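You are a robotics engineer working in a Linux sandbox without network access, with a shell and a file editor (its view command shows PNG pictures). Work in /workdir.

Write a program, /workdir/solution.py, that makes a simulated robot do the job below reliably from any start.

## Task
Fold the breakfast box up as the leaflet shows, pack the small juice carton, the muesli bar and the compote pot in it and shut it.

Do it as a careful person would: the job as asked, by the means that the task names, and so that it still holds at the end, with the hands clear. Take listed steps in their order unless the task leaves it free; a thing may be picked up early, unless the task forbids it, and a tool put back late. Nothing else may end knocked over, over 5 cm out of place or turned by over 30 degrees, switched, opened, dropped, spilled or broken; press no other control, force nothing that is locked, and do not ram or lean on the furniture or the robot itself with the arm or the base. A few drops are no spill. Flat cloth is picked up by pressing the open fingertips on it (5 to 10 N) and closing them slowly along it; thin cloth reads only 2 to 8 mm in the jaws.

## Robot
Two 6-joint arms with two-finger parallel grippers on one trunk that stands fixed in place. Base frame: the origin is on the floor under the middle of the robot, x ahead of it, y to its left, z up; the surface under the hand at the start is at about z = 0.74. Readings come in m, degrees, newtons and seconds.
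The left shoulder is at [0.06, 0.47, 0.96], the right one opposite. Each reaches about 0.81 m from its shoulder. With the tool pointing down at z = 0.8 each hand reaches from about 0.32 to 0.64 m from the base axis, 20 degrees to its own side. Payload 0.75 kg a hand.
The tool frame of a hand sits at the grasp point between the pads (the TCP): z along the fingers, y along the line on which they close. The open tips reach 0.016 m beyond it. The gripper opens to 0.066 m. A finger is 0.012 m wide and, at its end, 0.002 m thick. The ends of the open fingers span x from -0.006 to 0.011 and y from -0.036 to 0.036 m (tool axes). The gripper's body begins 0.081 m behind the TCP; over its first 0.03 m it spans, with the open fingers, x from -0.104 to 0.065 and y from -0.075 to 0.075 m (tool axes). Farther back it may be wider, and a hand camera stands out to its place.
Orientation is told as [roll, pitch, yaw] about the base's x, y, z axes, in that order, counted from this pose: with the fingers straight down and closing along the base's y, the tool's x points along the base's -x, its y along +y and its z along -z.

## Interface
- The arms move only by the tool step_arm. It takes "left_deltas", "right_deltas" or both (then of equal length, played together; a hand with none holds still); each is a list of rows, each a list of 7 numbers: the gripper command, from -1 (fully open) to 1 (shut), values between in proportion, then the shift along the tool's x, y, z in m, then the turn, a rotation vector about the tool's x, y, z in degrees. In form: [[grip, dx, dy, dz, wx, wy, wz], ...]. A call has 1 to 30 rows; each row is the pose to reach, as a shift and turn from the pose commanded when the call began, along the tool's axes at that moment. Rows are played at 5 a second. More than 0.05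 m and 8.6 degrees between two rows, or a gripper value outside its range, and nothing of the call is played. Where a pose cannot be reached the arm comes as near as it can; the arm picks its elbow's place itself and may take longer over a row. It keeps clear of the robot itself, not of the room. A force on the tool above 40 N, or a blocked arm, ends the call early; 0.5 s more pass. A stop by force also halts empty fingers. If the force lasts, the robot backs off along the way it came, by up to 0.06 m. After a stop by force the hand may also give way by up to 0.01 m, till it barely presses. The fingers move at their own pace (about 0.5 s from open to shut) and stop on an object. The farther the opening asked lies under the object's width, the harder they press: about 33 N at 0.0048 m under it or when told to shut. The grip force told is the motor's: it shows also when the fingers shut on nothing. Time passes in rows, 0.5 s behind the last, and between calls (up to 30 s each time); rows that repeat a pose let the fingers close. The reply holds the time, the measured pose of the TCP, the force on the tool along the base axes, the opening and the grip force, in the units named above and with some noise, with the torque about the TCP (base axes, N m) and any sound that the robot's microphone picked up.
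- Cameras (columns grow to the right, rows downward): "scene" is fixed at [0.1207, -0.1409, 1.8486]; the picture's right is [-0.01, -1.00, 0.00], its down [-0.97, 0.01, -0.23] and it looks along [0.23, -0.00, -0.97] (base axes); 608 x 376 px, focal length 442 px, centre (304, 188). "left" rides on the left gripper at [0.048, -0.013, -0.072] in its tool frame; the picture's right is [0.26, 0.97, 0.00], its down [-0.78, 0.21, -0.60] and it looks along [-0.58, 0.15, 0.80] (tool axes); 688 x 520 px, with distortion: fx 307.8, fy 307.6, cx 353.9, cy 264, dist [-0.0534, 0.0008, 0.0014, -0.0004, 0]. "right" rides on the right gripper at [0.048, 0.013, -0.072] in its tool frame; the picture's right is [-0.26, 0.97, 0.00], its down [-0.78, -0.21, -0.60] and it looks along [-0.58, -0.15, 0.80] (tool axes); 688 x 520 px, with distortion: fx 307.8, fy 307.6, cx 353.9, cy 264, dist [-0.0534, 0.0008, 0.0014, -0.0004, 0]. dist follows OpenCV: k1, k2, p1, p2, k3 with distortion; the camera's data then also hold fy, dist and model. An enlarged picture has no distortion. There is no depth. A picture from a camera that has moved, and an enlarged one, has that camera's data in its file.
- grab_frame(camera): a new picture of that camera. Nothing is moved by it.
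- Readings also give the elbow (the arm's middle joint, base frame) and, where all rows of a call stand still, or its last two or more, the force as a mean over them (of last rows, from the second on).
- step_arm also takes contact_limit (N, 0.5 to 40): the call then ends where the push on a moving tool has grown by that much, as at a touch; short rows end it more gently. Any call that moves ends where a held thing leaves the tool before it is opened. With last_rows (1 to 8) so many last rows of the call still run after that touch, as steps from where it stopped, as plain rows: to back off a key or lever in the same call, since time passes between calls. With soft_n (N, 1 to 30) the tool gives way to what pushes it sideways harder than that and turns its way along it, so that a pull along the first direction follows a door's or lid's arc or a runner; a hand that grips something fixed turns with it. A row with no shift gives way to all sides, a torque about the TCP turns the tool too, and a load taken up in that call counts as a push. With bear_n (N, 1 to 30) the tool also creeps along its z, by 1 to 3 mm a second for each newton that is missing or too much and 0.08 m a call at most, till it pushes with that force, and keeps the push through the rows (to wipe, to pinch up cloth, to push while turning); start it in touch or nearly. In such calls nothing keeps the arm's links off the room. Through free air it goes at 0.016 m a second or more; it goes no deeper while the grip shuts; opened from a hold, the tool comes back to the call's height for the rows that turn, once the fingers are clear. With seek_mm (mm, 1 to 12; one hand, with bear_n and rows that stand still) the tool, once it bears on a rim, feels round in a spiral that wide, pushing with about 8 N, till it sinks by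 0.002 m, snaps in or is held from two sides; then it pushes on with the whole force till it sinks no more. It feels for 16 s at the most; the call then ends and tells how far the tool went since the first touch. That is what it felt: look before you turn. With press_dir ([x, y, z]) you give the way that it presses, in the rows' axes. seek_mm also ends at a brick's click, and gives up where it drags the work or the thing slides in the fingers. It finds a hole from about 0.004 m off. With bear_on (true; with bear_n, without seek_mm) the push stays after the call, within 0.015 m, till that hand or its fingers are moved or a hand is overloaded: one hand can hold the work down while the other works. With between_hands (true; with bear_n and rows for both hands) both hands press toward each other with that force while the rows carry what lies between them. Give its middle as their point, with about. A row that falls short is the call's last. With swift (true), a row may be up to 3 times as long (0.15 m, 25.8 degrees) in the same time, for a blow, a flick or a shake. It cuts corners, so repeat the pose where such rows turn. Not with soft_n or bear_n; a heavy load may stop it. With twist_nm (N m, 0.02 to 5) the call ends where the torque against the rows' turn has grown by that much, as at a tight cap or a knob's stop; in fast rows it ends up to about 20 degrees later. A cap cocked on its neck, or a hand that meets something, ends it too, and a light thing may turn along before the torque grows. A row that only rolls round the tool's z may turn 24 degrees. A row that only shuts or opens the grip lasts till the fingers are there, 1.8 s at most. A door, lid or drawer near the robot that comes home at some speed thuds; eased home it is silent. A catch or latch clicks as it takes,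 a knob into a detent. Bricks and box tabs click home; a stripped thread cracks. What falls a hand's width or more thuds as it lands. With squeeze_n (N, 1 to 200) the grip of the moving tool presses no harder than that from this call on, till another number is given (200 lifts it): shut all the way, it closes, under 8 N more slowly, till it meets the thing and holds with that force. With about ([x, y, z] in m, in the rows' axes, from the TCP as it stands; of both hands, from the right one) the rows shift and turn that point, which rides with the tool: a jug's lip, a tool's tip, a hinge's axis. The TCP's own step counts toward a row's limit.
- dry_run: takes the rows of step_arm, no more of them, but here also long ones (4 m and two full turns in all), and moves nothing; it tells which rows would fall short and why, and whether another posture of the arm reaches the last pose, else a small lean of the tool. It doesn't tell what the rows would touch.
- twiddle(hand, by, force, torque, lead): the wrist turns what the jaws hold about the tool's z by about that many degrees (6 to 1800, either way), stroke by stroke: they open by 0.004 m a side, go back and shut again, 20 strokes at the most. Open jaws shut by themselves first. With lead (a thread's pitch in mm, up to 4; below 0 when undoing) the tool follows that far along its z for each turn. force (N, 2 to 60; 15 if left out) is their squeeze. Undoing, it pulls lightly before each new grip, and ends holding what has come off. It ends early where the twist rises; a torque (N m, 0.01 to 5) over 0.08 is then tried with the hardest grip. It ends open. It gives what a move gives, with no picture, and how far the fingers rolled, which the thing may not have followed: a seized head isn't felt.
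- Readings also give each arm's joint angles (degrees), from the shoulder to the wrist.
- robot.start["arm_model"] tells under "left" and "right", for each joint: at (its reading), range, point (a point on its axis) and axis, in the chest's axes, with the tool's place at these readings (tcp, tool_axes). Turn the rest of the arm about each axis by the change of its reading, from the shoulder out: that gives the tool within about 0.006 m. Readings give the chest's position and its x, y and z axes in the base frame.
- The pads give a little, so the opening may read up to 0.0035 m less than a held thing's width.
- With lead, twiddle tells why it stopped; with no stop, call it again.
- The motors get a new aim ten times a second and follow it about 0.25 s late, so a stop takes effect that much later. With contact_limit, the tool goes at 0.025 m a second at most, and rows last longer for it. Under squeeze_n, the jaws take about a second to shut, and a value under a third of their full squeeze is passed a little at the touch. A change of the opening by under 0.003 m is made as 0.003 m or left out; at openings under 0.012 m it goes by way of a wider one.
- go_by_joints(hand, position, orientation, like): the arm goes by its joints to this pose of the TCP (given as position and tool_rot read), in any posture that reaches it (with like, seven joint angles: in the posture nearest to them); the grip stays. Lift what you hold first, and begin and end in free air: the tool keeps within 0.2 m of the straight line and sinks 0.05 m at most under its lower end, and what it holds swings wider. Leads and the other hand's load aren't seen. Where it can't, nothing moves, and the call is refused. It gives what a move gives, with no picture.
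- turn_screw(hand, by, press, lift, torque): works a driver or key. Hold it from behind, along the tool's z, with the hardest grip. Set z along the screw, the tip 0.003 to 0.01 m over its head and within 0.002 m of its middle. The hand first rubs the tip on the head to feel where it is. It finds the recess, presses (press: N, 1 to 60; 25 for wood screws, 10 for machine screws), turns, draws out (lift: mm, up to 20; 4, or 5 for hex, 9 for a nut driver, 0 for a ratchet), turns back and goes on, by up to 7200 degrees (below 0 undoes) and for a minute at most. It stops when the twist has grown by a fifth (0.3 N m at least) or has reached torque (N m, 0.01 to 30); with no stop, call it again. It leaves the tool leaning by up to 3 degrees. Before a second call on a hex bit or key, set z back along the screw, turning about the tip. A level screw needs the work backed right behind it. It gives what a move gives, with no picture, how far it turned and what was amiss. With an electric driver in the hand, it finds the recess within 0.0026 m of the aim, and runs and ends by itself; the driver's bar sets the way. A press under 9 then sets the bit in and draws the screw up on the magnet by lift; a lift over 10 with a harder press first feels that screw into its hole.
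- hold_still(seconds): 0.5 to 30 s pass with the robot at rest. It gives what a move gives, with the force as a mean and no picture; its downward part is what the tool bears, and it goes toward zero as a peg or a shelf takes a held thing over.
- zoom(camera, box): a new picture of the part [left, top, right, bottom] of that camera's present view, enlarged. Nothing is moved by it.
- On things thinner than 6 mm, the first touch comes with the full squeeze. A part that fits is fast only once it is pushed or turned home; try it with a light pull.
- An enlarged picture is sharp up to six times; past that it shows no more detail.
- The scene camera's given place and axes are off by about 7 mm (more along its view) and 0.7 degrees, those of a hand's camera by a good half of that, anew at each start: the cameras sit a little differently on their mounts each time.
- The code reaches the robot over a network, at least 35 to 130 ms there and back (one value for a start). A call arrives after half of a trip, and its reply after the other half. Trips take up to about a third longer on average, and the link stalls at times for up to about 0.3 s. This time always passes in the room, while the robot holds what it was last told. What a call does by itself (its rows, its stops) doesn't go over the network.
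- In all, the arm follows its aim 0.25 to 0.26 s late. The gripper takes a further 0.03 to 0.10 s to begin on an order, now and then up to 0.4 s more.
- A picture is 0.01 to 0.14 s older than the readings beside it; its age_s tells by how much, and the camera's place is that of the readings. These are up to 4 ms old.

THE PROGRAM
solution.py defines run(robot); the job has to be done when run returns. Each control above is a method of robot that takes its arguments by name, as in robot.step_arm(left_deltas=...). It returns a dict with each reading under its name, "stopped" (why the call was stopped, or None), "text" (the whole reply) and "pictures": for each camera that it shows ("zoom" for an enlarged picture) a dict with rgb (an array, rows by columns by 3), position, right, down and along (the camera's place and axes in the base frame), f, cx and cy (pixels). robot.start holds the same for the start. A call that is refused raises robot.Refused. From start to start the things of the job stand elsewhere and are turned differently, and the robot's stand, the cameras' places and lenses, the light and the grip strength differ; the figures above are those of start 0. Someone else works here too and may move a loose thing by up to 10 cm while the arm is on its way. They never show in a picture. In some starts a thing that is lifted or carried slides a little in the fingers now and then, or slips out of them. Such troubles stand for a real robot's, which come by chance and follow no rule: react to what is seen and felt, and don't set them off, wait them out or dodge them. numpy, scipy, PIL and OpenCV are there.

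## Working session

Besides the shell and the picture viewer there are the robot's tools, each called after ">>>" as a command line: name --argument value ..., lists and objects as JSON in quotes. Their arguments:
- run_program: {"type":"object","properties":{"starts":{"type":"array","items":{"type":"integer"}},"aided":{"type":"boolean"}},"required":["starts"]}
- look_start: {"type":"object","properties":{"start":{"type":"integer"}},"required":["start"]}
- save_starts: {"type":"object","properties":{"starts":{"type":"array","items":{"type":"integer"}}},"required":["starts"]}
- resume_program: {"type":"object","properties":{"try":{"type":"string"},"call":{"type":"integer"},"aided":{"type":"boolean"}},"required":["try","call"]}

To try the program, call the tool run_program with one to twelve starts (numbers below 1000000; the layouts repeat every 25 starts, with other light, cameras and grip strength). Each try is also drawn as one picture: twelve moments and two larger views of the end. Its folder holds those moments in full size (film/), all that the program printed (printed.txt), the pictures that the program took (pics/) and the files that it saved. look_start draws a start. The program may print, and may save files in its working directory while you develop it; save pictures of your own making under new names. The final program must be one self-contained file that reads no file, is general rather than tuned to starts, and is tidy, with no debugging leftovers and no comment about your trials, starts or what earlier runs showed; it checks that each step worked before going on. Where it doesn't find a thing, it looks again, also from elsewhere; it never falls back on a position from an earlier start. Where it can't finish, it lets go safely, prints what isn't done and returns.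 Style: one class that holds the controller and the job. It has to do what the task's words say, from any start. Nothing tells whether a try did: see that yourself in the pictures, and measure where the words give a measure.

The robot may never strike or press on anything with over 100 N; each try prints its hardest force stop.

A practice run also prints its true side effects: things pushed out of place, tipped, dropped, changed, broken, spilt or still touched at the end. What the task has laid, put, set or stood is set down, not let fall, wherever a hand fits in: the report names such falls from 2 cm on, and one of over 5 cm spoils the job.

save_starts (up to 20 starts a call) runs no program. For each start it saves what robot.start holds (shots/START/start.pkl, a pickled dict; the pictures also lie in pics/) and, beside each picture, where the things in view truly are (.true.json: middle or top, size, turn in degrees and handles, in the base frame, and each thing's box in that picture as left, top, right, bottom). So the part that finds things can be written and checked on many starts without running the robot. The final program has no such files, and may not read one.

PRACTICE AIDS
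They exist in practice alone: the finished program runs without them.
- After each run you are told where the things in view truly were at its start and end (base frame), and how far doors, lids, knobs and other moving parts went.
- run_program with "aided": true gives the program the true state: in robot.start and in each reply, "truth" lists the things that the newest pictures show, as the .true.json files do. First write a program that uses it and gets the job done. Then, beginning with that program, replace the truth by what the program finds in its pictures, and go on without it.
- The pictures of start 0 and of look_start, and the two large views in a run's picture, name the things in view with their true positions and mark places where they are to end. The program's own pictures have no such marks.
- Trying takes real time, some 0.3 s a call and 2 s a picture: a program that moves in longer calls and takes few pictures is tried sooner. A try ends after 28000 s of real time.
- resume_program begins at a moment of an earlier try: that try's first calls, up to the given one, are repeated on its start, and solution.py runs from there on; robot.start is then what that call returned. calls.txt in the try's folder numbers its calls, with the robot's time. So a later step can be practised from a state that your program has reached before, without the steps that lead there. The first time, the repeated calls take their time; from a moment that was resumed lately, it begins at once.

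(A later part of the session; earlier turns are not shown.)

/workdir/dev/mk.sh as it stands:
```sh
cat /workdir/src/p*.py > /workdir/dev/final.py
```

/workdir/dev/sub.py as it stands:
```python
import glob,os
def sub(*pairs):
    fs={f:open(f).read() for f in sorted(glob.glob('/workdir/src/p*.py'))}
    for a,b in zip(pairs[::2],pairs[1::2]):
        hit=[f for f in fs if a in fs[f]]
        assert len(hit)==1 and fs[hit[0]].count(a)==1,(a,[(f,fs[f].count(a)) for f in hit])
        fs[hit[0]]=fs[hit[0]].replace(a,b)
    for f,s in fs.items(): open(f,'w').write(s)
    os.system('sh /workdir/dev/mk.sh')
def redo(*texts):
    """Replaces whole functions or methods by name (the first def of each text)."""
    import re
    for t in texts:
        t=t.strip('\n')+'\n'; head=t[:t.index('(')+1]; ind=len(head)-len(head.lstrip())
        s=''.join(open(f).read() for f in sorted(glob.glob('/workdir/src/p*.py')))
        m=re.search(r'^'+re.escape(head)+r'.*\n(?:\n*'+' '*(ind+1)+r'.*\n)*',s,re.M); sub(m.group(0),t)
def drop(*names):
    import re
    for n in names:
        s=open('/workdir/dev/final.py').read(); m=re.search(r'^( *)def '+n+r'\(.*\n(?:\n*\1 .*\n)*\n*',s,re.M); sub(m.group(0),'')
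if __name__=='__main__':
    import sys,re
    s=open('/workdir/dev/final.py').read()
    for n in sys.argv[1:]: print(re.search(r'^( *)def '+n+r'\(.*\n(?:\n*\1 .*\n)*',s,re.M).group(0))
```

```bash
cd /workdir; sed -n 1,400p src/p4_job.py
```

```text
    # ------------------------------------------------------------------------------------------------ the goods

    def carries(self, hand):
        if self.reply[f"{hand}_grasp_force"] <= 3:
            self.wait(1)
        return self.width(hand) > 12 and self.reply[f"{hand}_grasp_force"] > 3

    def grasp_for(self, hand, name, article):
        """The most upright grasp across an article's width that is within reach and clear of other things."""
        radial, width = angle_of(*(article.place - shoulder(hand)[:2])), GOODS[name][1]
        yaws = ([(radial + swing, 0) for swing in range(-150, 151, 15)] if name == "pot" else
                [(article.yaw + flip + skew, skew) for flip in (0, 180) for skew in (0, -10, 10, -20, 20)])
        options = sorted((abs(tilt) + 3 * abs(lean) + 2 * abs(skew) + abs(wrap(yaw - radial)) / 12, yaw, tilt, lean)
                         for (yaw, skew), tilt, lean in product(yaws, range(-50, 51, 10), (0, -8, 8, -16, 16)))
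        obstacles, grasps = self.obstacles(hand), []
        obstacles = obstacles[obstacles[:, 2] > TABLE + 0.005]
        for _, yaw, tilt, lean in options:
            axes = about(2, yaw) @ about(0, lean) @ about(1, tilt) @ DOWNWARD
            height = max(GRASP_HEIGHT[name], 4 + np.abs(axes[2, :2]) @ [6, OPEN / 2])
            tip = np.r_[article.place + 0.01 * axes[:2, 2], TABLE + height / 1000]
            farther = tip + 0.008 * about(2, radial)[:, 0]
            if self.reaches(hand, (farther, axes, OPEN), (farther + 0.05 * UP, axes, OPEN), (tip, axes, OPEN)):
                narrow = min(width + 9, OPEN)
                rooms = [clearance(tip, axes, gap, obstacles) for gap in (width, narrow, OPEN)]
                if min(rooms) > 3:
                    return tip, axes, OPEN
                grasps += [(min(rooms), tip, axes, OPEN), (min(rooms[:2]) - 2, tip, axes, narrow)]
                if len(grasps) > 300:
                    break
        if not grasps:
            raise RuntimeError(f"the {name} is out of reach")
        return max(grasps, key=lambda grasp: min(grasp[0], 2))[1:]

    def pick_up(self, name):
        """Takes an article with the hand on its side, lifts it over the other goods and tells which hand that is."""
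        if name not in self.goods and not self.look_around():
            raise RuntimeError(f"the {name} is not in sight")
        hand = "left" if self.goods[name].place[1] > 0.02 else "right"
        article = self.goods.pop(name)
        tip, axes, gap = self.grasp_for(hand, name, article)
        for above in (130, 30, 30, 30):
            self.goods[name] = article
            back = (above + GOODS[name][2] - GRASP_HEIGHT[name]) / 1000
            self.go_to_look(hand, tip + back * axes[:, 2] / axes[2, 2], axes)
            del self.goods[name]
            seen = find_article(self.look(hand), name, article.place - 0.12, article.place + 0.12, 1.5)
            moved = np.linalg.norm(seen.place - article.place)
            if seen.score > 0.35:
                article = seen
                tip, axes, gap = self.grasp_for(hand, name, article)
            elif seen.score < 0.12 or moved > 0.02:
                raise RuntimeError(f"the {name} is not where it was seen")
            if above < 100 and moved < 0.008:
                break
        self.travel(hand, tip + (back - 0.015) * axes[:, 2] / axes[2, 2], axes, gap)
        self.settle(hand)
        self.move(hand, (tip, axes, gap), step=12)
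        self.settle(hand)
        self.grip(hand, 0, squeeze=10)
        self.wait(1)
        self.holds[hand], self.grasp = name, (self.pose(hand)[0], axes)
        for height in (0, 10, 46):
            self.move(hand, (tip + height / 1000 * UP, None, None), step=15)
            if not self.carries(hand):
                raise RuntimeError(f"the {name} is not in the hand")
        return hand

    def room_around(self, place, name):
        """How much room (m) the box, the other goods and the table's end leave around this place."""
        points = [box_points(self.box)] + [article_points(other, self.goods[other])
                                           for other in self.goods.keys() - {name}]
        end = np.interp(place[0], *self.table_ends["left" if place[1] > 0 else "right"].T[:2])
        return min(np.linalg.norm(np.vstack(points)[:, :2] - place, axis=1).min(), 2 * (abs(end) - abs(place[1])))

    def park(self, hand):
        """Sets the carried article down beside the work place or, if no such place is in reach, where it was taken."""
        name, (tip, axes), level = self.holds[hand], self.aim(hand), self.grasp[0][2]
        places = sorted(np.multiply(PARKING, [1, -SIDE[hand]]),
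                        key=lambda place: -min(self.room_around(place, name), 0.07))
        heading = angle_of(axes[1, 1], -axes[0, 1])
        swings = sorted((wrap(-heading), wrap(180 - heading)), key=abs) + [0, 45, -45, 90, -90]
        for place, swing in product([place for place in places if self.room_around(place, name) > 0.04], swings):
            turned, drawn_in = about(2, swing) @ axes, np.minimum(tip, [max(place[0], 0.5), 1, 2])
            rows = self.route(hand, (drawn_in, about(2, swing / 2) @ axes, None), (np.r_[place, tip[2]], turned, None))
            if self.reaches(hand, (np.r_[place, level], turned, OPEN), *rows):
                break
        else:
            place, rows = self.grasp[0][:2], self.detour(hand, self.grasp[0] + 0.05 * UP, self.grasp[1], None)
        self.trim[hand] = np.zeros(6)
        self.play({hand: rows})
        self.move(hand, (np.r_[place, level + 0.01], None, None), step=15)
        self.settle(hand)
        self.move(hand, (np.r_[place, level + 0.002], None, None), step=5)
        self.let_go(hand, OPEN, 80)
        self.goods[name] = SimpleNamespace(place=place, yaw=angle_of(*self.aim(hand)[1][:2, 1]) + 90)

    def in_the_way(self, name):
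        """Whether an article lies where the box and the hands will need room, or too far off to be taken upright."""
        article = self.goods[name]
        return (np.abs(article_points(name, article)[:, 1]).min() < WORK_ROOM
                or self.room_around(article.place, name) < 0.06
                or min(np.linalg.norm(article.place - shoulder(hand)[:2]) for hand in HANDS) > 0.55)

    def clear_goods(self):
        self.observe()
        if len(self.goods) < len(GOODS) and not self.look_around():
            return False
        for name in sorted(GOODS, key=lambda name: -abs(self.goods[name].place[1])):
            if self.in_the_way(name):
                self.park(self.pick_up(name))
        return self.tries > 1 or not any(map(self.in_the_way, GOODS))

    def offset_in_hand(self, hand):
        """How far (m) along the tool's x the carried article's middle lies, if that is more than parallax explains."""
        view, (tip, tool), (taken, axes) = self.look(hand), self.pose(hand), self.grasp
        view.place, view.axes = taken[2] * UP + axes @ tool.T @ (view.place - tip), axes @ tool.T @ view.axes
        article = find_article(view, self.holds[hand], (-0.03, -0.03), (0.03, 0.03), 1.5)
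        offset = article.place @ axes[:2, 0]
        return offset * np.interp(abs(offset), [0.005, 0.012], [0, 1]) if article.score > 0.35 else 0

    def pack(self, name):
        """Sets an article down in its place in the box, allowing for where it sits in the fingers."""
        x, y, z, lean = PACKED[name]
        hand = self.pick_up(name)
        self.observe()
        place, axes = self.spot("right", x, y, 0)[:2], self.tool(hand, 0, 90, lean=lean)
        axes = axes @ about(1, angle_of(-self.grasp[1][2, 2], self.grasp[1][2, 0]))
        self.move(hand, (np.r_[self.grasp[0][:2], TABLE + (z + 75) / 1000], None, None))
        self.travel(hand, self.spot(hand, 250, -30, z + 80), axes)
        self.move(hand, self.at("right", x, -30, z + 80), self.at("right", x, 0.7 * y, z + 70))
        if not self.carries(hand):
            raise RuntimeError(f"the {name} has left the hand")
        along = self.vector("right", 1, 0, 0)
        if name == "pot":  # it keeps well away from the carton on its way down, as it tips easily in the fingers
            entry = max(x, (1000 * self.goods["juice"].place - self.box[:2]) @ along[:2] + 90)
        else:
            entry = x = x - 1000 * self.offset_in_hand(hand) * axes[:, 0] @ along
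        self.move(hand, self.at("right", entry, 0.8 * y, z + 55), self.at("right", entry, y, z + 12), step=15)
        self.move(hand, self.at("right", x, y, z + 8), self.at("right", x, y, z), step=5)
        self.grip(hand, min(GOODS[name][1] + 7, OPEN), squeeze=10)
        self.holds[hand] = None
        self.move(hand, self.at("right", x, 0.8 * y, z + 70), step=15)
        self.move(hand, self.at("right", x, -30, z + 90))
        article = find_article(self.look(hand), name, place - 0.06, place + 0.06, 1.5)
        self.move(hand, self.at(hand, 230, -30, z + 90))
        self.stand_by(hand)
        if article.score < 0.3:
            return False
        self.goods[name] = article
        askew = name != "pot" and abs(sin(article.yaw - self.box[2])) > 0.14
        return np.abs(article.place - place).max() < 0.01 + 0.001 * self.tries and not askew

    # ------------------------------------------------------------------------------------------------ folding

    def depth(self):
        """How far ahead (mm) the table is free."""
        return 1000 * min((x for x, y, _ in self.leaflet if abs(y) < 0.12), default=0.55)

    def work_place(self):
        """Where the box is folded; once its walls stand, nearer, so that the lid can lean back."""
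        if self.angle("right outer") > 80:
            return np.array([np.clip(self.depth() - 215, 325, 358), -20, -90])
        return np.array([np.clip(self.depth() - 190, 368, 390), 0, -90])

    def drag_rows(self, hand, target, points):
        """Rows for a closed fingertip that rides on one of these points of the flat blank to the target, or None."""
        places = np.linspace(self.box[:3], target, int(np.abs((target - self.box[:3]) / [10, 10, 3]).max()) + 2)
        goods = np.vstack([article_points(*article) for article in self.goods.items()])
        for (x, y), azimuth, pitch in product(points, (20, 0, -20, 35, -45), (60, 50, 40, 75)):
            axes = about(2, -90 - self.box[2]) @ self.tool(hand, azimuth, pitch)
            point = [SIDE[hand] * x, y, 2.5 + 5.7 * cos(pitch)]
            rows = [((np.r_[place[:2], 1000 * TABLE] + about(2, place[2]) @ point) / 1000, axes, 0) for place in places]
            if (self.reaches(hand, *rows, (rows[0][0] - [0.008, 0, 0], axes, 0), (rows[-1][0] - [0.012, 0, 0], axes, 0))
                    and min(distance_to(*row, goods) for row in rows) > 12):
                return rows
        return None

    def align_blank(self):
        """Slides the flat blank square before the robot, under one fingertip of each hand."""
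        low, high = np.array([257, -35, -96]), np.array([np.clip(self.depth() - 288, 272, 350), 15, -84])
        low[0] = max(low[0], high[0] - 60)
        target, leeway = (low + high) / 2, (high - low) / 2
        self.observe()
        if np.all(np.abs(self.box[:3] - target) < leeway):
            return True
        beyond = target + np.clip(target - self.box[:3], [-4, -4, -1], [4, 4, 1])
        routes = {hand: self.drag_rows(hand, beyond, ((135, 30), (128, 88), (200, 10), (120, 180))) for hand in HANDS}
        if not all(routes.values()):
            hand = "left" if self.box[1] > 0 else "right"
            routes = {hand: self.drag_rows(hand, np.r_[330, 0, self.box[2]], ((0, 70),))}
            if not routes[hand]:
                raise RuntimeError("the flat box is out of reach")
        for hand, rows in routes.items():
            self.pin(hand, *rows[0][:2], 6)
        pushes = {hand: 2 * unit(rows[-1][0] - rows[0][0]) - 8 * UP for hand, rows in routes.items()}
        self.play(routes, pushes)
        for lift in (0, 0.04):
            self.play({hand: self.route(hand, (self.pose(hand)[0] + lift * UP, None, None), step=15)
                       for hand in routes})
        self.box[:3], self.holds = target if len(routes) > 1 else (330, 0, self.box[2]), dict.fromkeys(HANDS)
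        self.stand_by(*HANDS)
        self.observe(shift=30)
        return np.all(np.abs(self.box[:3] - target) < leeway)

    def pin(self, hand, tip, axes, force):
        """Holds the box down under the closed fingertips."""
        self.travel(hand, tip + 0.04 * UP, axes, 0)
        self.move(hand, (tip + 0.006 * UP, None, None), step=15)
        self.settle(hand)
        self.press(hand, tip, force)
        self.holds[hand] = "box"

    def pry_ear(self, end):
        """Bends a flat ear up: one finger stands on its crease, the other closes against its edge, the hand tilts."""
        hand, outward = "right", self.vector("right", 1, 0, 0)
        hinge, middle = np.cross(outward, UP), self.spot(hand, 129.3, end * 82, 2.5)
        axes = turn(-(2, 1.3, 2.7)[self.tries % 3] * hinge) @ self.tool(hand, 0, 90, -90)
        self.travel(hand, middle + 0.03 * UP, axes, OPEN)
        self.move(hand, (middle + 0.005 * UP, None, None), step=12)
        self.settle(hand)
        self.press(hand, middle, 11)
        self.grip(hand, 50)
        tip, tool = self.pose(hand)
        pivot = tip - tool[:, 1] * np.sign(tool[:, 1] @ outward) * (self.width(hand) / 2 + 1) / 1000
        rows = [(pivot + turn(tilt * hinge) @ (tip - pivot), turn(tilt * hinge) @ axes, 50) for tilt in range(4, 41, 4)]
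        self.play({hand: rows[:1] + [row for row in rows[1:] if self.reaches(hand, row)]}, {hand: -11 * UP})
        self.move(hand, (None, None, OPEN), (None, None, None))
        self.shift(hand, 4 * outward + 35 * UP)
        self.stand_by(hand)

    def by_ear(self, wall, angle, ear=None, height=93):
        """The right hand's waypoint when it pinches this wall's ear and the wall is at this angle."""
        end, name = END[wall], f"right {wall} ear"
        bend, slant = (np.interp(angle, WALL_STROKE[:, 0], WALL_STROKE[:, k]) for k in (1, 2))
        fingers, across = -np.array([cos(slant), end * sin(slant), 0]), np.array([-sin(slant), end * cos(slant), 0])
        panel = self.on_panel("right", name, (angle, bend), 0, 0)[1]
        tip = self.on_panel("right", name, (angle, bend if ear is None else ear), 132, end * height)[0]
        return tip, panel @ np.c_[across, np.cross(fingers, across), fingers], None

    def take_ear(self, wall):
        """The left hand holds the floor down, the right one pinches the wall's ear."""
        end, angle = END[wall], self.angle(wall)
        if angle < 12:
            tip, axes, _ = self.by_ear(wall, 0)
            way = np.array([*(self.spot("right", x, end * 90, 5) for x in (168, 148)), tip - 0.014 * axes[:, 2], tip])
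            way += self.vector("right", -0.008, 0, 0.009)
        else:
            tip, axes, _ = self.by_ear(wall, angle, self.angle(f"right {wall} ear"))
            way = [tip - 0.045 * axes[:, 2], tip]
        self.travel("right", way[0] + 0.025 * UP, axes, 24)
        self.move("right", (way[0], None, None), step=12)
        self.settle("right")
        if angle < 70:
            upright = self.tool("left", 0, 60) if wall == "back" else self.tool("left", 10, 62, 90)
            self.pin("left", self.spot("left", 0, 5 * end, 2.5 + np.abs(upright[2, :2]) @ [5.7, 2]), upright, 12)
        self.move("right", *[(point, None, None) for point in way[1:]], step=10)
        self.grip("right", 0, squeeze=10)
        self.holds["right"] = "ear"

    def fold_wall(self, wall):
        """Folds a long wall by its ear far past upright, so that it springs back to upright."""
        end, ear = END[wall], f"right {wall} ear"
        self.stand_by(*HANDS)
        if self.tries:
            self.observe({wall: (0, 110), ear: (-30, 60)})
            if self.angle("back") < 12:
                self.align_blank()
        if self.angle(wall) < 12 and self.angle(ear) < 9:
            self.pry_ear(end)
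            self.observe({ear: (-2, 40)})
            if self.angle(ear) < 9:
                return False
        self.take_ear(wall)
        self.move("right", *[self.by_ear(wall, a) for a in (15, 30, 45, 60) if a > self.angle(wall)],
                  self.by_ear(wall, 80), step=10)
        self.grip("right", 0)
        self.check_pinch("right")
        if self.holds["left"]:
            self.shift("left", 10 * UP)
            self.move("left", self.at("left", 40, -5, 70), self.at("left", 120, -15, 95))
            self.holds["left"] = None
        self.box[:3], self.box[STATE.index(wall)] = self.work_place(), 80
        self.move("right", self.by_ear(wall, 80), step=15)
        self.stand_by("left")
        self.move("right", *[self.by_ear(wall, a) for a in (95, 110, 125, 138, 148)], step=10)
        folded, pressed = self.by_ear(wall, 148), self.by_ear(wall, 156)
        way_back = [self.by_ear(wall, *stage)
                    for stage in ((135, -17, 93), (120, -12, 91), (105, -10, 89), (91, -10, 87))]
        self.check_pinch("right")
        self.box[[STATE.index(ear), STATE.index(f"left {wall} ear")]] = -24, -6
        self.observe({wall: (130, 156)}, shift=30)
        axes = self.tool("left", -25 * end, 55 if wall == "back" else 68)

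        def on_wall(angle, away):
            point, panel = self.on_panel("left", wall, (angle,), 80, end * 101, -away)
            return point - panel[:, 2] * (np.abs(panel[:, 2] @ axes[:, :2]) @ [0.0057, 0.002]), axes, 0

        self.travel("left", on_wall(145, 20)[0] + self.vector("left", 0.06, 0, 0.02), axes, 0)
        self.move("left", on_wall(145, 20))
        self.move("left", on_wall(145, 1), step=10)
        self.play({"left": self.route("left", *[on_wall(154, 1)] * 7, step=4),
                   "right": self.route("right", pressed, step=10)}, {"left": -17 * UP}, pressing=True)
        self.play({"left": self.route("left", on_wall(146, 1), on_wall(146, 20), step=10),
                   "right": self.route("right", folded, step=10)})
        self.move("left", self.at("left", 200, -10, 70))
        self.move("right", *way_back, step=10)
        self.let_go("right", 24)
        self.box[STATE.index(wall)] = 90
        self.stand_by(*HANDS)
        self.observe({wall: (40, 120), ear: (-35, 45)}, shift=20)
        return self.angle(wall) > 76

    def hold_front(self, hand):
        """Pinches the front wall from above and sets the box square on the work place."""
        if self.holds[hand] == "front":
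            return
        if self.holds[OTHER[hand]]:
            self.let_go(OTHER[hand])
            self.stand_by(OTHER[hand])
            self.observe({"front": (60, 110)})
        y, axes = -58.5 - 42 * cos(self.angle("front")), self.tool(hand, 0, 62)
        self.travel(hand, *self.at(hand, 60, y, 80, axes, 40))
        self.move(hand, self.at(hand, 40, y, 33), step=15)
        self.move(hand, self.at(hand, 40, -58.5, 33))
        self.grip(hand, 0)
        self.check_pinch(hand)
        self.holds[hand] = "front"
        self.box[:3], self.box[STATE.index("front")] = self.work_place(), 90
        self.move(hand, self.at(hand, 40, -58.5, 33, self.tool(hand, 0, 62)), step=8)
        self.press(hand, self.spot(hand, 40, -58.5, 32.5), 5)
        self.observe(shift=20)

    def fold_ear(self, hand, wall):
        """Sweeps an ear inward with the closed fingers, far enough that it springs back to a right angle."""
        ear, end = f"{hand} {wall} ear", END[wall]
        if self.tries:
            self.observe({wall: (45, 110), ear: (-30, 120)})
        self.hold_front(OTHER[hand])
        loose = wall == "back" and self.angle(f"{OTHER[hand]} outer") < 60
        first, leaning = self.angle(ear) - 22, self.angle(wall)

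        def on_ear(angle, radius=None, returning=False):
            stand = np.interp(180 if returning else angle, [0, 40, 90, 150], [leaning, 88, 86, 67]) if loose else 89
            radius = radius or np.interp(angle, [45, 160], [42, 32])
            tip = self.on_panel(hand, ear, (stand, angle), 103.5 + radius, end * 86, -3)[0]
            azimuth = np.interp(angle, [55, 90, 125, 160], [0, 5, 12, 22] if wall == "back" else [0, 0, 0, -6])
            return np.maximum(tip, [-1, -1, TABLE + 0.027]), self.tool(hand, azimuth, 41), 0

        self.travel(hand, *on_ear(min(first + 4, 30), 85))
        sweep = np.linspace(first, min(165 + 5 * self.tries, 178), 13)
        self.move(hand, *map(on_ear, sweep), step=12)
        self.wait(1.5 + 3 * self.tries)
        self.move(hand, *[on_ear(angle, None, True) for angle in range(145, 69, -15)], on_ear(30, 75, True), step=12)
        self.box[STATE.index(ear)] = 90
        self.stand_by(hand)
        self.observe({wall: (45, 110), ear: (0, 130)})
        return self.angle(ear) > 81

    def erect_back(self, hand):
        """Pushes the back wall upright from behind, by the lid's wing, if it leans out."""
        self.hold_front(OTHER[hand])
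        if self.angle("back") > 85:
            return True
        behind, ahead = 85 + 125 * cos(self.angle("back")), 52 - 9 * self.tries
        self.travel(hand, *self.at(hand, 200, behind, 120, self.tool(hand, 0, 20, 90), 0))
        self.move(hand, self.at(hand, 120, behind, 120))
        self.move(hand, self.at(hand, 120, ahead, 125), step=15)
        self.move(hand, self.at(hand, 120, 90, 125), step=5)
        self.move(hand, self.at(hand, 200, 90, 125))
        self.stand_by(hand)
        self.observe({"back": (55, 110), "lid": (-20, 20)})
        return self.angle("back") > 83

    def fork(self, hand, x, y, z, pitch=42, lean=8, gap=40):
        """A waypoint with the fingers one over the other, given by the lower and outer fingertip."""
        axes = self.tool(hand, 0, pitch, -90) @ about(1, -lean)
        outward = axes[:, 1] * np.sign(axes[:, 1] @ self.vector(hand, 1, 0, -1))
        return self.spot(hand, x, y, z) - outward * gap / 2000, axes, gap

    def move_fork(self, hand, *stages, **options):
        self.move(hand, *[self.fork(hand, *stage) for stage in stages], **options)

    def raise_flap(self, hand):
        """The holding hand tips the box so that a finger gets under the side flap and lays it over the ears."""
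        holder = OTHER[hand]
        self.travel(hand, *self.fork(hand, 262, -20, 40, 42, 0))
        self.move_fork(hand, (238, -20, 6, 42, 0), step=15)
        self.settle(hand)
        (level, axes), edge = self.aim(holder), self.spot(holder, 105.7, 0, 0)
        tipping = turn(5 * np.cross(self.vector(hand, 1, 0, 0), UP))
        self.move(holder, (edge + tipping @ (self.pose(holder)[0] - edge) + 0.002 * UP, tipping @ axes, None), step=4)
        self.move_fork(hand, (210, -20, 6, 42, 0), (200, -20, 32, 42, 0, 64), step=10)
        self.move(holder, (level, axes, None), step=4)
        self.press(holder, level, 5)
        self.move_fork(hand, (182, -20, 55, 42, 0, 64), (155, -20, 74, 42, 3, 64), (120, -20, 84, 42, 6, 64),
                       (92, -20, 80, 42, 10, 64), (86, -20, 70, 42, 10, 64), (90, -20, 66, 42, 10), step=10)

    def iron_ridge(self, hand):
        """Breaks the crease on top of the outer wall with the back of a finger."""
        for depth in range(2, 8):
```

```bash
cd /workdir; sed -n 400,700p src/p4_job.py
```

```text
        for depth in range(2, 8):
            self.move_fork(hand, (87 - depth, -20, 59 - 1.4 * depth, 42, 10), step=4, push=self.vector(hand, -1, 0, -4))
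            if self.reply[f"{hand}_wrist_force"][2] > 16:
                break
        self.move_fork(hand, (90, -20, 68, 42, 10), (110, -20, 72, 42, 8, 10), step=10)

    def roll_side(self, hand):
        """One finger holds the outer wall upright while the other rolls the inner wall in."""
        self.move_fork(hand, (185, -20, 66, 42, 8, 10), (180, -20, 38, 42, 8, 36), (140, -22, 38, 42, 8, 36),
                       (125, -22, 45, 42, 8, 36), (107, -24, 49, 42, 8, 36), step=12)
        self.move_fork(hand, (107.5, -26, 47, 50, 11, 36), (108, -28, 44, 66, 14, 35), (108, -26, 41, 78, 16, 32),
                       (108, -22, 36, 90, 18, 28), (108, -14, 21, 90, 21, 22), step=7)

    def lock_side(self, hand):
        """Pinches the double wall and draws it down until both its tabs have clicked into the floor."""
        tip, axes, _ = self.fork(hand, 106.5, -12, 21, 90, 21, 6)
        for _ in range(2):
            self.move(hand, *[(tip, axes, 0)] * 5, squeeze_n=200)
            for squeeze, depth in ((14, 0.005), (7, 0.009), (3, 0.013)):
                if self.clicks < 2:
                    self.press(hand, tip - depth * UP, 0.7 * squeeze, step=2, squeeze_n=squeeze)
            self.shift(hand, UP)
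            self.grip(hand, 26, squeeze=14)
            if self.clicks >= 2:
                break
            self.move(hand, (tip + 0.008 * UP, None, None))
        self.move_fork(hand, (114, -30, 80, 90, 21, 26), (200, -40, 110, 90, 21, 26), squeeze_n=200)

    def fold_side(self, hand):
        outer, ridge, inner = (f"{hand} {part}" for part in ("outer", "ridge", "inner"))
        if self.tries:
            self.observe({outer: (0, 100), ridge: (0, 110), inner: (0, 120)})
        if self.angle(outer) < 85:
            self.clicks = 0
            self.hold_front(OTHER[hand])
            self.raise_flap(hand)
            self.iron_ridge(hand)
            self.roll_side(hand)
            self.lock_side(hand)
        elif self.clicks < 2:
            self.travel(hand, *self.fork(hand, 125, -30, 85, 90, 21, 56))
            self.move_fork(hand, (120, -14, 24, 90, 21, 56), (108, -14, 21, 90, 21, 22), step=12)
            self.lock_side(hand)
        self.box[[STATE.index(crease) for crease in (outer, ridge, inner)]] = 90
        self.stand_by(hand)
        if self.clicks < 2 - self.tries // 2:
            return False
        self.observe({"back": (70, 105)} if self.clicks >= 2 else {"back": (70, 105), outer: (40, 100)})
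        return self.angle(outer) >= 85

    def by_lid(self, hand, lid, x, up, ahead, gap, pitch=28, lean=1.0):
        """A waypoint given by the front fingertip: up from the lid's hinge and ahead of the lid, at this angle."""
        swing, axes = about(2, self.box[2]) @ about(0, lid), self.tool(hand, 0, pitch, lean=lid * lean)
        rear = axes[:, 1] * np.sign(axes[:, 1] @ swing[:, 1])
        return self.spot(hand, 0, 58.5, 59) + (swing @ [SIDE[hand] * x, -ahead, up] + rear * gap / 2) / 1000, axes, gap

    def hold_lid(self):
        """The left hand pinches the lid and bends it back, out of the way of the packing."""
        hand = "left"
        self.hold_front("right")
        lid = self.angle("back") + self.angle("lid") - 90
        self.travel(hand, *self.by_lid(hand, lid, 175, 80, 25, 50))
        self.move(hand, self.by_lid(hand, lid, 72, 45, 25, 50), step=15)
        self.grip(hand, 0)
        self.check_pinch(hand)
        self.holds[hand] = "lid"
        for stages in (np.linspace(lid, -68, 5), (-60, -45, LID_BACK)):
            self.move(hand, *[self.by_lid(hand, angle, 72, 45, 0, 0) for angle in stages], step=12)
            self.wait(2)
        self.box[STATE.index("lid")] = LID_BACK
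        self.let_go("right")
        self.stand_by("right")

    def bend_tuck(self):
        """Bends the tuck flap so that it still springs outward; that is what keeps the lid shut."""
        hand = "right"

        def on_tuck(angle):
            tip, axes, gap = self.by_lid(hand, LID_BACK, 28, 114.6 + 42 * cos(angle), 42 * sin(angle), 0, 45,
                                         np.interp(angle, [0, 50], [0.7, 0]))
            return self.within_reach(hand, tip, axes, easily=False), axes, gap

        sweep = [on_tuck(angle) for angle in np.linspace(self.angle("tuck") - 35, 127 + 7 * self.tries, 10)]
        self.travel(hand, sweep[0][0] + self.vector(hand, 0.1, 0, 0.02), *sweep[0][1:])
        self.move(hand, *sweep, step=12)
        self.move(hand, *map(on_tuck, (80, 60, 40, 20)), step=8)
        self.shift(hand, self.vector(hand, 150, 0, 0))
        self.box[STATE.index("tuck")] = 60
        self.stand_by(hand, high=True)
        self.observe({"lid": (LID_BACK - 10, LID_BACK + 12), "tuck": TUCK_RANGE}, shift=20)

    def bend_wings(self):
        """Each hand folds its wing flat on the lid; they let go one after the other, so that the box stays."""
        for hand in ("right", "left"):
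            def on_wing(angle, radius=38, gap=OPEN):
                return self.by_lid(hand, LID_BACK, 98 + radius * cos(angle), 59, radius * sin(angle), gap)

            if self.holds[hand]:
                self.grip(hand, 30)
                self.move(hand, self.by_lid(hand, LID_BACK, 168, 59, 15, 30), on_wing(-15, 70))
            else:
                self.travel(hand, *on_wing(-15, 70))
            sweep = [on_wing(angle, 38, min(OPEN, 170 - angle)) for angle in np.linspace(-12, 130, 9)]
            self.play({hand: self.route(hand, on_wing(-28)) + sweep + [on_wing(145, 36, 26), on_wing(160, 35, 14),
                                                                       on_wing(176, 34, 0)]}, squeeze_n=200)
            self.holds[hand] = "wing"
        for hand in ("right", "left"):
            self.move(hand, *[self.by_lid(hand, LID_BACK, x, 59, ahead, gap)
                              for x, ahead, gap in ((68, 12, 14), (76, 24, 27), (112, 24, 27))], step=8)
            self.move(hand, self.by_lid(hand, LID_BACK, 185, 59, 24, 27))
            self.box[STATE.index(f"{hand} wing")], self.holds[hand] = 95, None
            if hand == "right":
                self.pin(hand, self.spot(hand, 88, -32, 60), self.tool(hand, 10, 41), 8)
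        self.let_go("right", 0)

    def bend_flaps(self):
        creases = {"lid": (-60, 20), "tuck": TUCK_RANGE, "left wing": (0, 112), "right wing": (0, 112)}
        if self.tries:
            self.stand_by(*HANDS, high=True)
            self.observe(creases)
        self.hold_lid()
        for _ in range(2):
            if self.angle("tuck") < 50:
                self.bend_tuck()
        self.bend_wings()
        self.stand_by(*HANDS, high=True)
        self.observe(creases, shift=30)
        return self.angle("tuck") > 45 - 5 * self.tries and min(self.angle("left wing"), self.angle("right wing")) > 86

    def place_box(self, place=None):
        """Takes the open box by its front wall to the work place, or to this one, unless it is there."""
        hand, leeway, place = "right", [8, 12, 3.5], self.work_place() if place is None else place
        if np.all(np.abs(self.box[:3] - place) < leeway):
            return True
        self.travel(hand, *self.at(hand, 25, -58.5, 85, self.tool(hand, 0, 62), 22))
        self.move(hand, self.at(hand, 5, -58.5, 44), step=15)
        self.grip(hand, 0)
        self.check_pinch(hand)
        self.box[:3] = place
        self.move(hand, self.at(hand, 5, -58.5, 44, self.tool(hand, 0, 62)), step=8)
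        self.let_go(hand, 20)
        self.stand_by(hand)
        self.observe(shift=30)
        return np.all(np.abs(self.box[:3] - place) < leeway)

    def square_wings(self):
        """Presses the wings outward to a right angle, so that they will pass beside the goods."""
        hand, axes = "right", self.tool("right", 86, 38)
        creases = {"lid": (-60, 10), "left wing": (60, 112), "right wing": (60, 112)}
        if self.tries:
            self.stand_by(*HANDS, high=True)
            self.observe(creases)
        for side in HANDS:
            if self.angle(f"{side} wing") > 96:
                beside, against = (self.on_panel(side, f"{side} wing", (90, self.angle("lid"), angle), 138, 180, 6)[0]
                                   for angle in (122, 92 - 2 * self.tries))
                self.travel(hand, beside - 0.09 * axes[:, 2], axes, 0)
                self.move(hand, (beside, None, None), step=15)
                self.settle(hand)
                self.move(hand, (against, None, None), step=4)
                self.move(hand, (beside, None, None), (beside - 0.09 * axes[:, 2], None, None), step=15)
        self.stand_by(*HANDS, high=True)
        self.observe(creases)
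        return max(self.angle("left wing"), self.angle("right wing")) < 99 + 2 * self.tries

    def on_lid(self, lid, x, up, axes=None):
        return self.on_panel("left", "lid", (90, lid), x, 116.5 + up, -5)[0], axes, 0

    def lower_lid(self):
        """The left hand pushes the lid forward from behind, so far that it stays half shut."""
        lid, flat, steep = self.angle("lid"), self.tool("left", -8, 25, lean=-20), self.tool("left", -25, 45)
        self.travel("left", *self.on_lid(lid - 18, 190, 100, flat if lid < 5 else steep))
        self.move("left", self.on_lid(lid - 20, 60, 100))
        stages = [(angle, np.interp(angle - lid, [0, 40], [50, 5]), 102, flat if angle < 0 else steep)
                  for angle in np.linspace(lid, 55, 6)]
        self.move("left", *[self.on_lid(*stage) for stage in stages[:3]], step=12)
        self.move("left", *[self.on_lid(*stage) for stage in stages[3:]], step=12)
        self.move("left", *[self.on_lid(angle, 5, 102) for angle in (66, 76, 76, 76)], step=10)
        self.move("left", self.on_lid(60, 5, 102), self.on_lid(40, 5, 102), self.on_lid(15, 5, 102), step=10)
        self.observe({"lid": (10, 70)}, shift=30)

    def by_rear_tip(self, point, lean, gap):
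        axes = self.tool("right", 0, 86, 180, lean)
        return point - gap / 2000 * self.vector("right", 0, cos(lean), sin(lean)), axes, gap

    def across_corner(self, lid, tuck, spread=0):
        """A waypoint with one fingertip on the lid and one on the tuck flap, equally far from their crease."""
        point = self.on_panel("right", "lid", (90, lid), 0, 231.1 - CORNER_GRIP, CARD / 2)[0]
        return self.by_rear_tip(point, lid + tuck / 2 - 90, min(2 * CORNER_GRIP * cos(tuck / 2) + 1 + spread, OPEN))

    def over_lid(self, lid, lean):
        return self.by_rear_tip(self.on_panel("right", "lid", (90, lid), 0, 231.1 - CORNER_GRIP, CARD)[0], lean, OPEN)

    def tuck_in(self):
        """The left hand backs the box. The right one pinches across the lid's front corner, which bends the tuck flap
        in, and takes it down behind the front wall."""
        self.travel("left", *self.at("left", -10, 85, 55, self.tool("left", -28, 35), 0))
        self.move("left", self.at("left", 12, 68, 38))
        self.settle("left")
        self.move("left", self.at("left", 12, 59, 38), step=5)
        self.holds["left"] = "box"
        self.observe({"lid": (10, 70), "tuck": TUCK_RANGE})
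        hand, lid, tuck, bent = "right", self.angle("lid"), self.angle("tuck"), 116 + 2 * self.tries
        (tip, axes, gap), inward = self.across_corner(lid, tuck), self.vector(hand, 0, 2.5 + 0.5 * self.tries, 0)
        self.travel(hand, self.within_reach(hand, tip - 0.035 * axes[:, 2], axes, easily=False), axes, gap)
        self.move(hand, (tip, None, None), self.across_corner(max(lid + 2, 52), tuck), step=8)
        self.play({hand: [self.across_corner(55, angle) for angle in np.linspace(tuck, bent, 9)],
                   "left": self.route("left", (None, None, None))}, {hand: inward, "left": -0.4 * inward})
        self.move(hand, self.across_corner(62, bent), self.across_corner(70, 112), step=6, push=inward)
        self.move(hand, *[self.across_corner(70, 112 - spread, spread) for spread in (5, 10, 15, 20)],
                  self.over_lid(72, 10))
        self.move("left", self.at("left", -10, 85, 55))
        self.box[STATE.index("lid")], self.holds["left"] = 70, None

    def press_lid(self):
        """Presses the lid home under one fingertip, unless something is in its way."""
        hand = "right"
        for lid in (80, 85, 89):
            if lid > self.angle("lid"):
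                self.move(hand, self.over_lid(lid, 0), step=6)
                if self.pose(hand)[0][2] > self.aim(hand)[0][2] + 0.007:
                    break
        else:
            self.press(hand, self.over_lid(91, 0)[0], 4)
        self.shift(hand, 70 * UP, step=15)

    def shut(self):
        self.stand_by(*HANDS, high=True)
        self.observe({"lid": (-60, 95)})
        if self.angle("lid") < 25:
            self.place_box(SHUTTING_PLACE)
            self.stand_by("right", high=True)
            self.lower_lid()
        if self.angle("lid") < 66:
            self.tuck_in()
        else:
            self.travel("right", *self.over_lid(self.angle("lid") - 15, 0))
        self.press_lid()
        self.box[STATE.index("tuck")] = 89
        self.stand_by(*HANDS)
        self.observe({"lid": (20, 95)})
        return self.angle("lid") > 85 - min(self.tries, 2)

    # ------------------------------------------------------------------------------------------------ the order of work

    def attempt(self, step, *arguments):
        """Repeats a step until its own check says that it has worked."""
        for self.tries in range(6):
            try:
                if step(*arguments):
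                    return True
            except (RuntimeError, self.robot.Refused) as trouble:
                print(f"Trouble: {trouble}")
                self.withdraw()
        return False

    def steps(self):
        yield "find the flat box", self.calibrate
        yield "find the table's ends", self.find_table
        yield "find the goods", self.look_around
        yield "move the goods aside", self.clear_goods
        yield "lay the flat box straight", self.align_blank
        for wall in END:
            yield f"fold up the {wall} wall", self.fold_wall, wall
        for hand in HANDS:
            for wall in END:
                yield f"fold in the {hand} {wall} ear", self.fold_ear, hand, wall
            yield "set the back wall upright", self.erect_back, hand
            yield f"roll in and lock the {hand} wall", self.fold_side, hand
        yield "bend the lid's flaps", self.bend_flaps
        yield "set the box straight", self.place_box
        for name in GOODS:
            yield f"pack the {name}", self.pack, name
        yield "square the wings", self.square_wings
        yield "shut the lid", self.shut

    def work(self):
        steps = list(self.steps())
        while steps and self.attempt(*steps[0][1:]):
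            steps.pop(0)
        try:
            if steps:
                self.withdraw()
            self.rest(*HANDS)
        except (RuntimeError, self.robot.Refused) as trouble:
            print(f"Trouble: {trouble}")
        print("Not done: " + ", ".join(step[0] for step in steps) if steps else "The box is folded, packed and shut.")


def run(robot):
    BreakfastPacker(robot).work()
```

```bash
cd /workdir; cat dev/wrap.py; ls tries 2>/dev/null | tail -30; ls
```

```text
"""Dev wrapper: logs, truth checks, saved views, checkpoints."""
import pickle, glob, time, os, traceback, inspect
import final
from final import *
np.set_printoptions(suppress=True, linewidth=200, legacy='1.25')
N={'bar':'muesli bar','juice':'small juice carton','pot':'compote pot'}
def crease(n): return n[14:].replace('lid wing','wing').replace('wall top','ridge').replace(' wall','').replace(' flap','')
def short(n): return n.replace('left ','L').replace('right ','R').replace('front ear','fe').replace('back ear','be')
def ints(v): return '('+','.join(str(int(round(x))) for x in v)+')'
def text(st): return ints(st[:3])+' '+' '.join(f'{short(n)}{v:.0f}' for n,v in zip(STATE[3:],st[3:]) if abs(v)>2.5)
def packed(v): return dict({k:x for k,x in v.__dict__.items() if k not in('rgb','gray','maps','free')},rgb=cv2.imencode('.png',v.rgb.astype(np.uint8))[1],free=np.packbits(v.free))
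def unpacked(d):
    rgb=cv2.imdecode(d['rgb'],1); v=make_view(dict(rgb=rgb,right=[1,0,0],down=[0,1,0],along=[0,0,1],position=[0,0,0],f=1,cx=0,cy=0))
    v.__dict__.update({k:x for k,x in d.items() if k not in('rgb','free')}); v.free=np.unpackbits(d['free'])[:v.gray.size].reshape(v.gray.shape); return v
class Halt(Exception): pass
final.print=lambda t: None if t.startswith('Trouble') else print(t[:60])
class Dev(BreakfastPacker):
    lean_on_truth=False; max_tries=3
    def __init__(s,robot,ck=None):
        s.out=open('log.txt','w'); s.calls=0; s.true={}; s.nobs=0; s.moved=0; s.servo=[]; s.film=[]; s.first=0; s.aided='truth' in robot.start
        if ck: s.__dict__.update(pickle.load(open(glob.glob(f'/workdir/runs/{ck}.ck')[0],'rb'))); s.robot=robot; s.aided='truth' in robot.start
        else: super().__init__(robot)
        if not hasattr(final,'plain'): final.plain=(final.track_box,final.find_article,final.find_table_ends)
        final.track_box=s.track; final.find_article=s.article; final.find_table_ends=s.tends
    def log(s,*a): print(*a,file=s.out,flush=True)
    def call(s,name,**kw):
        s.calls+=1; r=super().call(name,**kw)
        if name in('step_arm','go_by_joints'): s.moved=s.calls
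        for t in r.get('truth',[]): s.true[t['name']]=dict(t,when=s.calls)
        for l in r['text'].split('\n'):
            if l and 'times; it has' not in l and not l.startswith(('left_','right_','time','chest','left joints','right joints','taken','stops so far')): s.log('!',s.calls,l[:220])
        return r
    def truth(s):
        st=s.box.copy(); t=s.true.get('breakfast box')
        if not t: return st
        st[:3]=t['centre'][0]*1000,t['centre'][1]*1000,t['yaw']
        for n,p in s.true.items():
            if 'now' in p and n.startswith('breakfast box '): st[STATE.index(crease(n))]=p['now']
        return st
    def full_truth(s,vis):
        def stale(): return [n for n in NAMES[1:] if not any(crease(k)==n and t['when']>=s.moved for k,t in s.true.items() if 'now' in t)]
        tried=[]
        for _ in range(3):
            todo=sorted((n for n in stale() if n not in tried),key=lambda n:-abs(vis-s.truth())[STATE.index(n)])
            if not todo or abs(vis-s.truth())[STATE.index(todo[0])]<4: break
            tried.append(todo[0]); k=NAMES.index(todo[0]); P=placed(panel_frames(vis),EDGES.panel[EDGES.panel==k],EDGES.place[EDGES.panel==k])[0]
            s.call('zoom',camera='scene',box=frame_around(s.view_of('scene',s.scene),P))
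        T=s.truth(); old=stale()
        for n in old:
            T[STATE.index(n)]=vis[STATE.index(n)]
            for k,t in s.true.items():
                if 'now' in t and crease(k)==n: t['now']=T[STATE.index(n)]
        return T,old
    def track(s,views,state,*a,**kw):
        t=time.process_time(); r=final.plain[0](views,state,*a,**kw); t=time.process_time()-t; T,old=s.full_truth(r.state) if s.aided else (None,[]); s.nobs+=1
        pickle.dump(dict(views=[packed(v) for v in views],state=state,args=a,kw=kw,truth=T,stale=old,result=r,step=s.step,offset=getattr(s,'offset',None)),open(f'obs{s.nobs:03}.pk','wb'))
        u=max(r.unsure[[0,1,2,*map(STATE.index,a[0])]])
        if T is None: s.log('O',s.nobs,text(r.state),f'share {r.share:.2f} u{u:.1f}'); return r
        if not hasattr(s,'offset'): s.offset=np.r_[(r.state-T)[:3],np.zeros(len(T)-3)]; s.log('offset',s.offset[:3].round(1))
        e=r.state-T-s.offset; bad=[f'{short(n)}{v:+.0f}' for n,v,l in zip(STATE,e,[3.5,3.5,2.5]+[25 if 'ridge' in n or 'inner' in n else 6 for n in STATE[3:]]) if abs(v)>l]
        s.log('O',s.nobs,text(T+s.offset),f'share {r.share:.2f} u{u:.1f} err',ints(e[:3]),*(['BAD']+bad if bad else []),*['?'+short(n) for n in old if n in a[0]])
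        if s.lean_on_truth and bad: return SimpleNamespace(state=T+s.offset,unsure=r.unsure*0,share=1)
        return r
    def article(s,view,name,*a):
        r=final.plain[1](view,name,*a); T=s.true.get(N[name]); s.nobs+=1
        pickle.dump(dict(view=packed(view),name=name,args=a,truth=T,result=r),open(f'art{s.nobs:03}.pk','wb'))
        s.log('A',s.nobs,view.camera,name,f'{r.score:.2f}',ints(r.place*1000),T and ('err',ints((r.place-T['centre'][:2])*1000),round((r.yaw-T['yaw']+90)%180-90) if name!='pot' else '',T['foot_top_z'][0],T['tilt'])); return r
    def tends(s,views):
        r=final.plain[2](views); pickle.dump([packed(v) for v in views],open('table.pk','wb')); s.log('T',len(views),r and r['right'][[0,-1],1].round(3)); return r
    def fit_errors(s,sightings):
        super().fit_errors(sightings); s.log('c',len(sightings),sightings and (sightings[-1][0].camera,sightings[-1][1].hits,round(sightings[-1][1].share,2)),s.box[:3].round(1))
    def drive(s,name,**kw):
        try: return super().drive(name,**kw)
        except RuntimeError: s.note(HANDS,'STOP'); raise
    def note(s,hands,tag=''):
        B=about(2,s.box[2]); C=s.spot('right',0,0,0); T=s.truth(); ch=np.abs(T-getattr(s,'lastT',T*0))>1.5; s.lastT=np.where(ch,T,getattr(s,'lastT',T))
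        fr=inspect.currentframe()
        while fr.f_back and (not fr.f_code.co_filename.endswith('final.py') or fr.f_code.co_name in('play','drive','move','shift','press','move_fork','travel','grip')): fr=fr.f_back
        s.log('.',s.calls,f'{fr.f_code.co_name}:{fr.f_lineno-fr.f_code.co_firstlineno}'+tag,*[f"{h[0].upper()}{ints((s.pose(h)[0]-C)@B*1000)}e{ints((s.pose(h)[0]-s.aim(h)[0])@B*1000)}F{ints(np.array(s.reply[h+'_wrist_force'])@B)}w{s.width(h):.{int(s.width(h)<3)}f}/{s.reply[h+'_grasp_force']:.0f}" for h in hands],
              *([f'{short(n)}{v:.0f}' for n,v,c in zip(STATE,T,ch) if c] if s.aided else []))
        s.film.append((s.calls,T,{h:s.pose(h)+(s.width(h),) for h in HANDS},{n:s.true.get(N[n]) for n in N}))
    def play(s,routes,pushes=None,*a,**kw):
        super().play(routes,pushes,*a,**kw); s.note(routes)
        for h in routes: s.servo.append((h,inspect.currentframe().f_back.f_code.co_name,s.goal[h],s.trend[h],s.trim[h].copy(),s.joints(h)))
    def detour(s,hand,tip,axes,gap):
        rows=super().detour(hand,tip,axes,gap); ob=s.obstacles(hand); w=max(s.gap[hand],rows[-1][2]); c=[clearance(*r[:2],w,ob) for r in [s.aim(hand)]+rows]
        if min(c)<6: s.log('D',hand,inspect.currentframe().f_back.f_back.f_code.co_name,'clear',ints([c[0],min(c),c[-1]]))
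        return rows
    def grip(s,h,*a,**kw): super().grip(h,*a,**kw); s.note([h],'grip')
    def steps(s): return list(super().steps())[s.first:s.until]
    def attempt(s,step,*a):
        k=s.first; s.step=f'{step.__name__} {" ".join(map(str,a))}'
        d={k:v for k,v in s.__dict__.items() if k not in('robot','out','servo','film','lean_on_truth','max_tries')}; d['reply']={k:v for k,v in s.reply.items() if k!='pictures'}; pickle.dump(d,open(f'{k}.ck','wb'))
        def logged(*a):
            if s.tries>=s.max_tries: raise Halt()
            s.log(f'#{k}',s.step,'try',s.tries,'call',s.calls,'t',round(s.reply['time']))
            try: return step(*a)
            except Exception as e: s.log('X',type(e).__name__,str(e)[:100],[f'{f.name}:{f.lineno}' for f in traceback.extract_tb(e.__traceback__) if f.filename.endswith('final.py')][:3]); raise
        try: return super().attempt(logged,*a)
        finally: s.first+=1; pickle.dump((s.servo,s.film),open('film.pk','wb'))
def runner(until=99,resume=None,cls=Dev,**options):
    def run(robot):
        start=os.path.basename(os.getcwd()).split('start')[-1]; ck=resume.get(int(start.split('_')[0])) if isinstance(resume,dict) else resume
        t=time.time(); s=cls(robot,ck); s.until=until; patch=options.get('patch'); s.__dict__.update({k:v for k,v in options.items() if k!='patch'}); patch and patch(s)
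        try:
            if until<99:
                if all(s.attempt(*st[1:]) for st in s.steps()): s.attempt(lambda:True)
            else: s.work()
        except Halt: pass
        s.log('END',s.first,s.step,text(s.truth()),f"t {s.reply['time']:.0f} real {time.time()-t:.0f}")
    return run
dev
pics
runs
shots
solution.py
src
start0
```

```bash
cd /workdir; python dev/sub.py hand_points hand_pieces headroom; grep -n "TIP =\|^TABLE\|JOINT_STIFFNESS =\|JOINT_LAG =" src/*.py; grep -n "take_ear\|^#6\|^O" runs/087_start409/log.txt | tail -40
```

```text
def hand_points(gap):
    pieces = hand_pieces(gap)
    return np.unique((pieces[:, None] + pieces[:, :, None]).reshape(-1, 3) / 2, axis=0)

def hand_pieces(gap):
    """The eight corners of each convex piece of a hand, from the tip along the tool's axes; the fingers come first."""
    pieces = [[(x, side * (gap / 2 + y), -back) for back, x0, x1, thick in pair for x in (x0, x1) for y in (0, thick)]
              for pair in zip(FINGER_SECTIONS, FINGER_SECTIONS[1:]) for side in (1, -1)]
    pieces += [list(product(block[:2], block[2:4], (-block[4], -block[5]))) for block in HAND_BLOCKS]
    return np.array(pieces) / 1000 - [TIP[0], 0, 0]

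def headroom(tip, axes, gap):
    """How far (mm) the hand keeps from the robot's plate and, its fingertips aside, from the table."""
    pieces = hand_pieces(gap) @ axes.T + tip
    return 1000 * min(pieces[4:, :, 2].min() - TABLE - 0.003, (pieces - PLATE[-1])[..., ::2].max(2).min() - 0.003)

src/p1_geometry.py:20:TABLE, TABLE_LENGTH = 0.74, 1.21
src/p1_geometry.py:29:JOINT_LAG = np.array([0.12, 0.73, 0.42, 0.19, 0.24, 0.16])  # how far friction keeps a joint behind its command
src/p1_geometry.py:30:JOINT_STIFFNESS = np.array([86.0, 190.0, 190.0, 30.0, 80.0, 8.0])  # N m per radian
src/p1_geometry.py:31:TIP = np.array([0.003, 0.0, 0.016])  # between the fingertips, in the tool frame
47:O 4 (385,-213,-123)  share 0.53 u0.3 err (0,0,0)
100:O 11 (385,-213,-123)  share 0.56 u0.5 err (0,0,0)
115:O 12 (344,-14,-97)  share 0.50 u0.2 err (1,1,0)
117:O 13 (344,-14,-97)  share 0.50 u0.2 err (1,1,0)
129:O 14 (319,-10,-90)  share 0.48 u0.2 err (2,2,0)
141:O 15 (322,-3,-91) Rbe16 share 0.49 u1.4 err (2,1,0)
142:. 174 take_ear:10 R(160,89,39)e(0,-1,0)F(4,-8,4)w24/0
143:. 175 take_ear:11 R(160,88,14)e(0,-2,0)F(3,-7,5)w24/0
148:. 180 take_ear:16 R(119,95,28)e(2,2,-1)F(6,-8,4)w25/0 Rbe39
149:. 181 take_ear:17grip R(121,97,25)e(5,4,-4)F(5,-4,1)w1.8/15 x326 back4 Rbe47
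157:O 16 (382,-1,-87) back145 Lbe-9 Rbe-21 share 0.44 u0.3 err (9,3,-3) BAD x+9 yaw-3
169:O 17 (413,8,-94) back85 Rbe3 share 0.47 u0.7 err (1,2,0) ?back
170:#6 fold_wall front try 0 call 207 t 310
180:O 18 (413,16,-93) back84 Rfe15 Rbe3 share 0.48 u0.9 err (2,2,0) ?Rfe
181:. 220 take_ear:10 R(162,-91,37)e(2,-1,-2)F(-1,2,3)w24/0 tuck-1
182:. 221 take_ear:11 R(161,-90,14)e(1,0,0)F(6,-4,9)w24/0
187:. 226 take_ear:16STOP L(-2,-6,2)e(0,0,0)F(-5,-6,3)w0.0/20 R(155,-86,14)e(0,0,0)F(-3,4,0)w24/0
188:X RuntimeError stopped in row 4 (right hand): the force on the tool passed its limit at 40 N (the readings are from ['fold_wall:1428', 'take_ear:1411', 'move:866']
197:#6 fold_wall front try 1 call 236 t 374
199:O 19 (413,18,-93) back83 Rfe15 Rbe3 share 0.49 u1.0 err (1,2,0) ?front ?Rfe
200:. 242 take_ear:10 R(160,-92,38)e(0,-2,-1)F(-2,3,3)w24/0 back83
201:. 243 take_ear:11 R(160,-91,14)e(0,-1,0)F(7,-4,11)w24/0
206:. 248 take_ear:16STOP L(-1,-6,2)e(0,0,0)F(-6,-6,4)w0.0/21 R(154,-86,14)e(0,0,0)F(-2,3,0)w24/0
207:X RuntimeError stopped in row 4 (right hand): the force on the tool passed its limit at 52 N (the readings are from ['fold_wall:1428', 'take_ear:1411', 'move:866']
```

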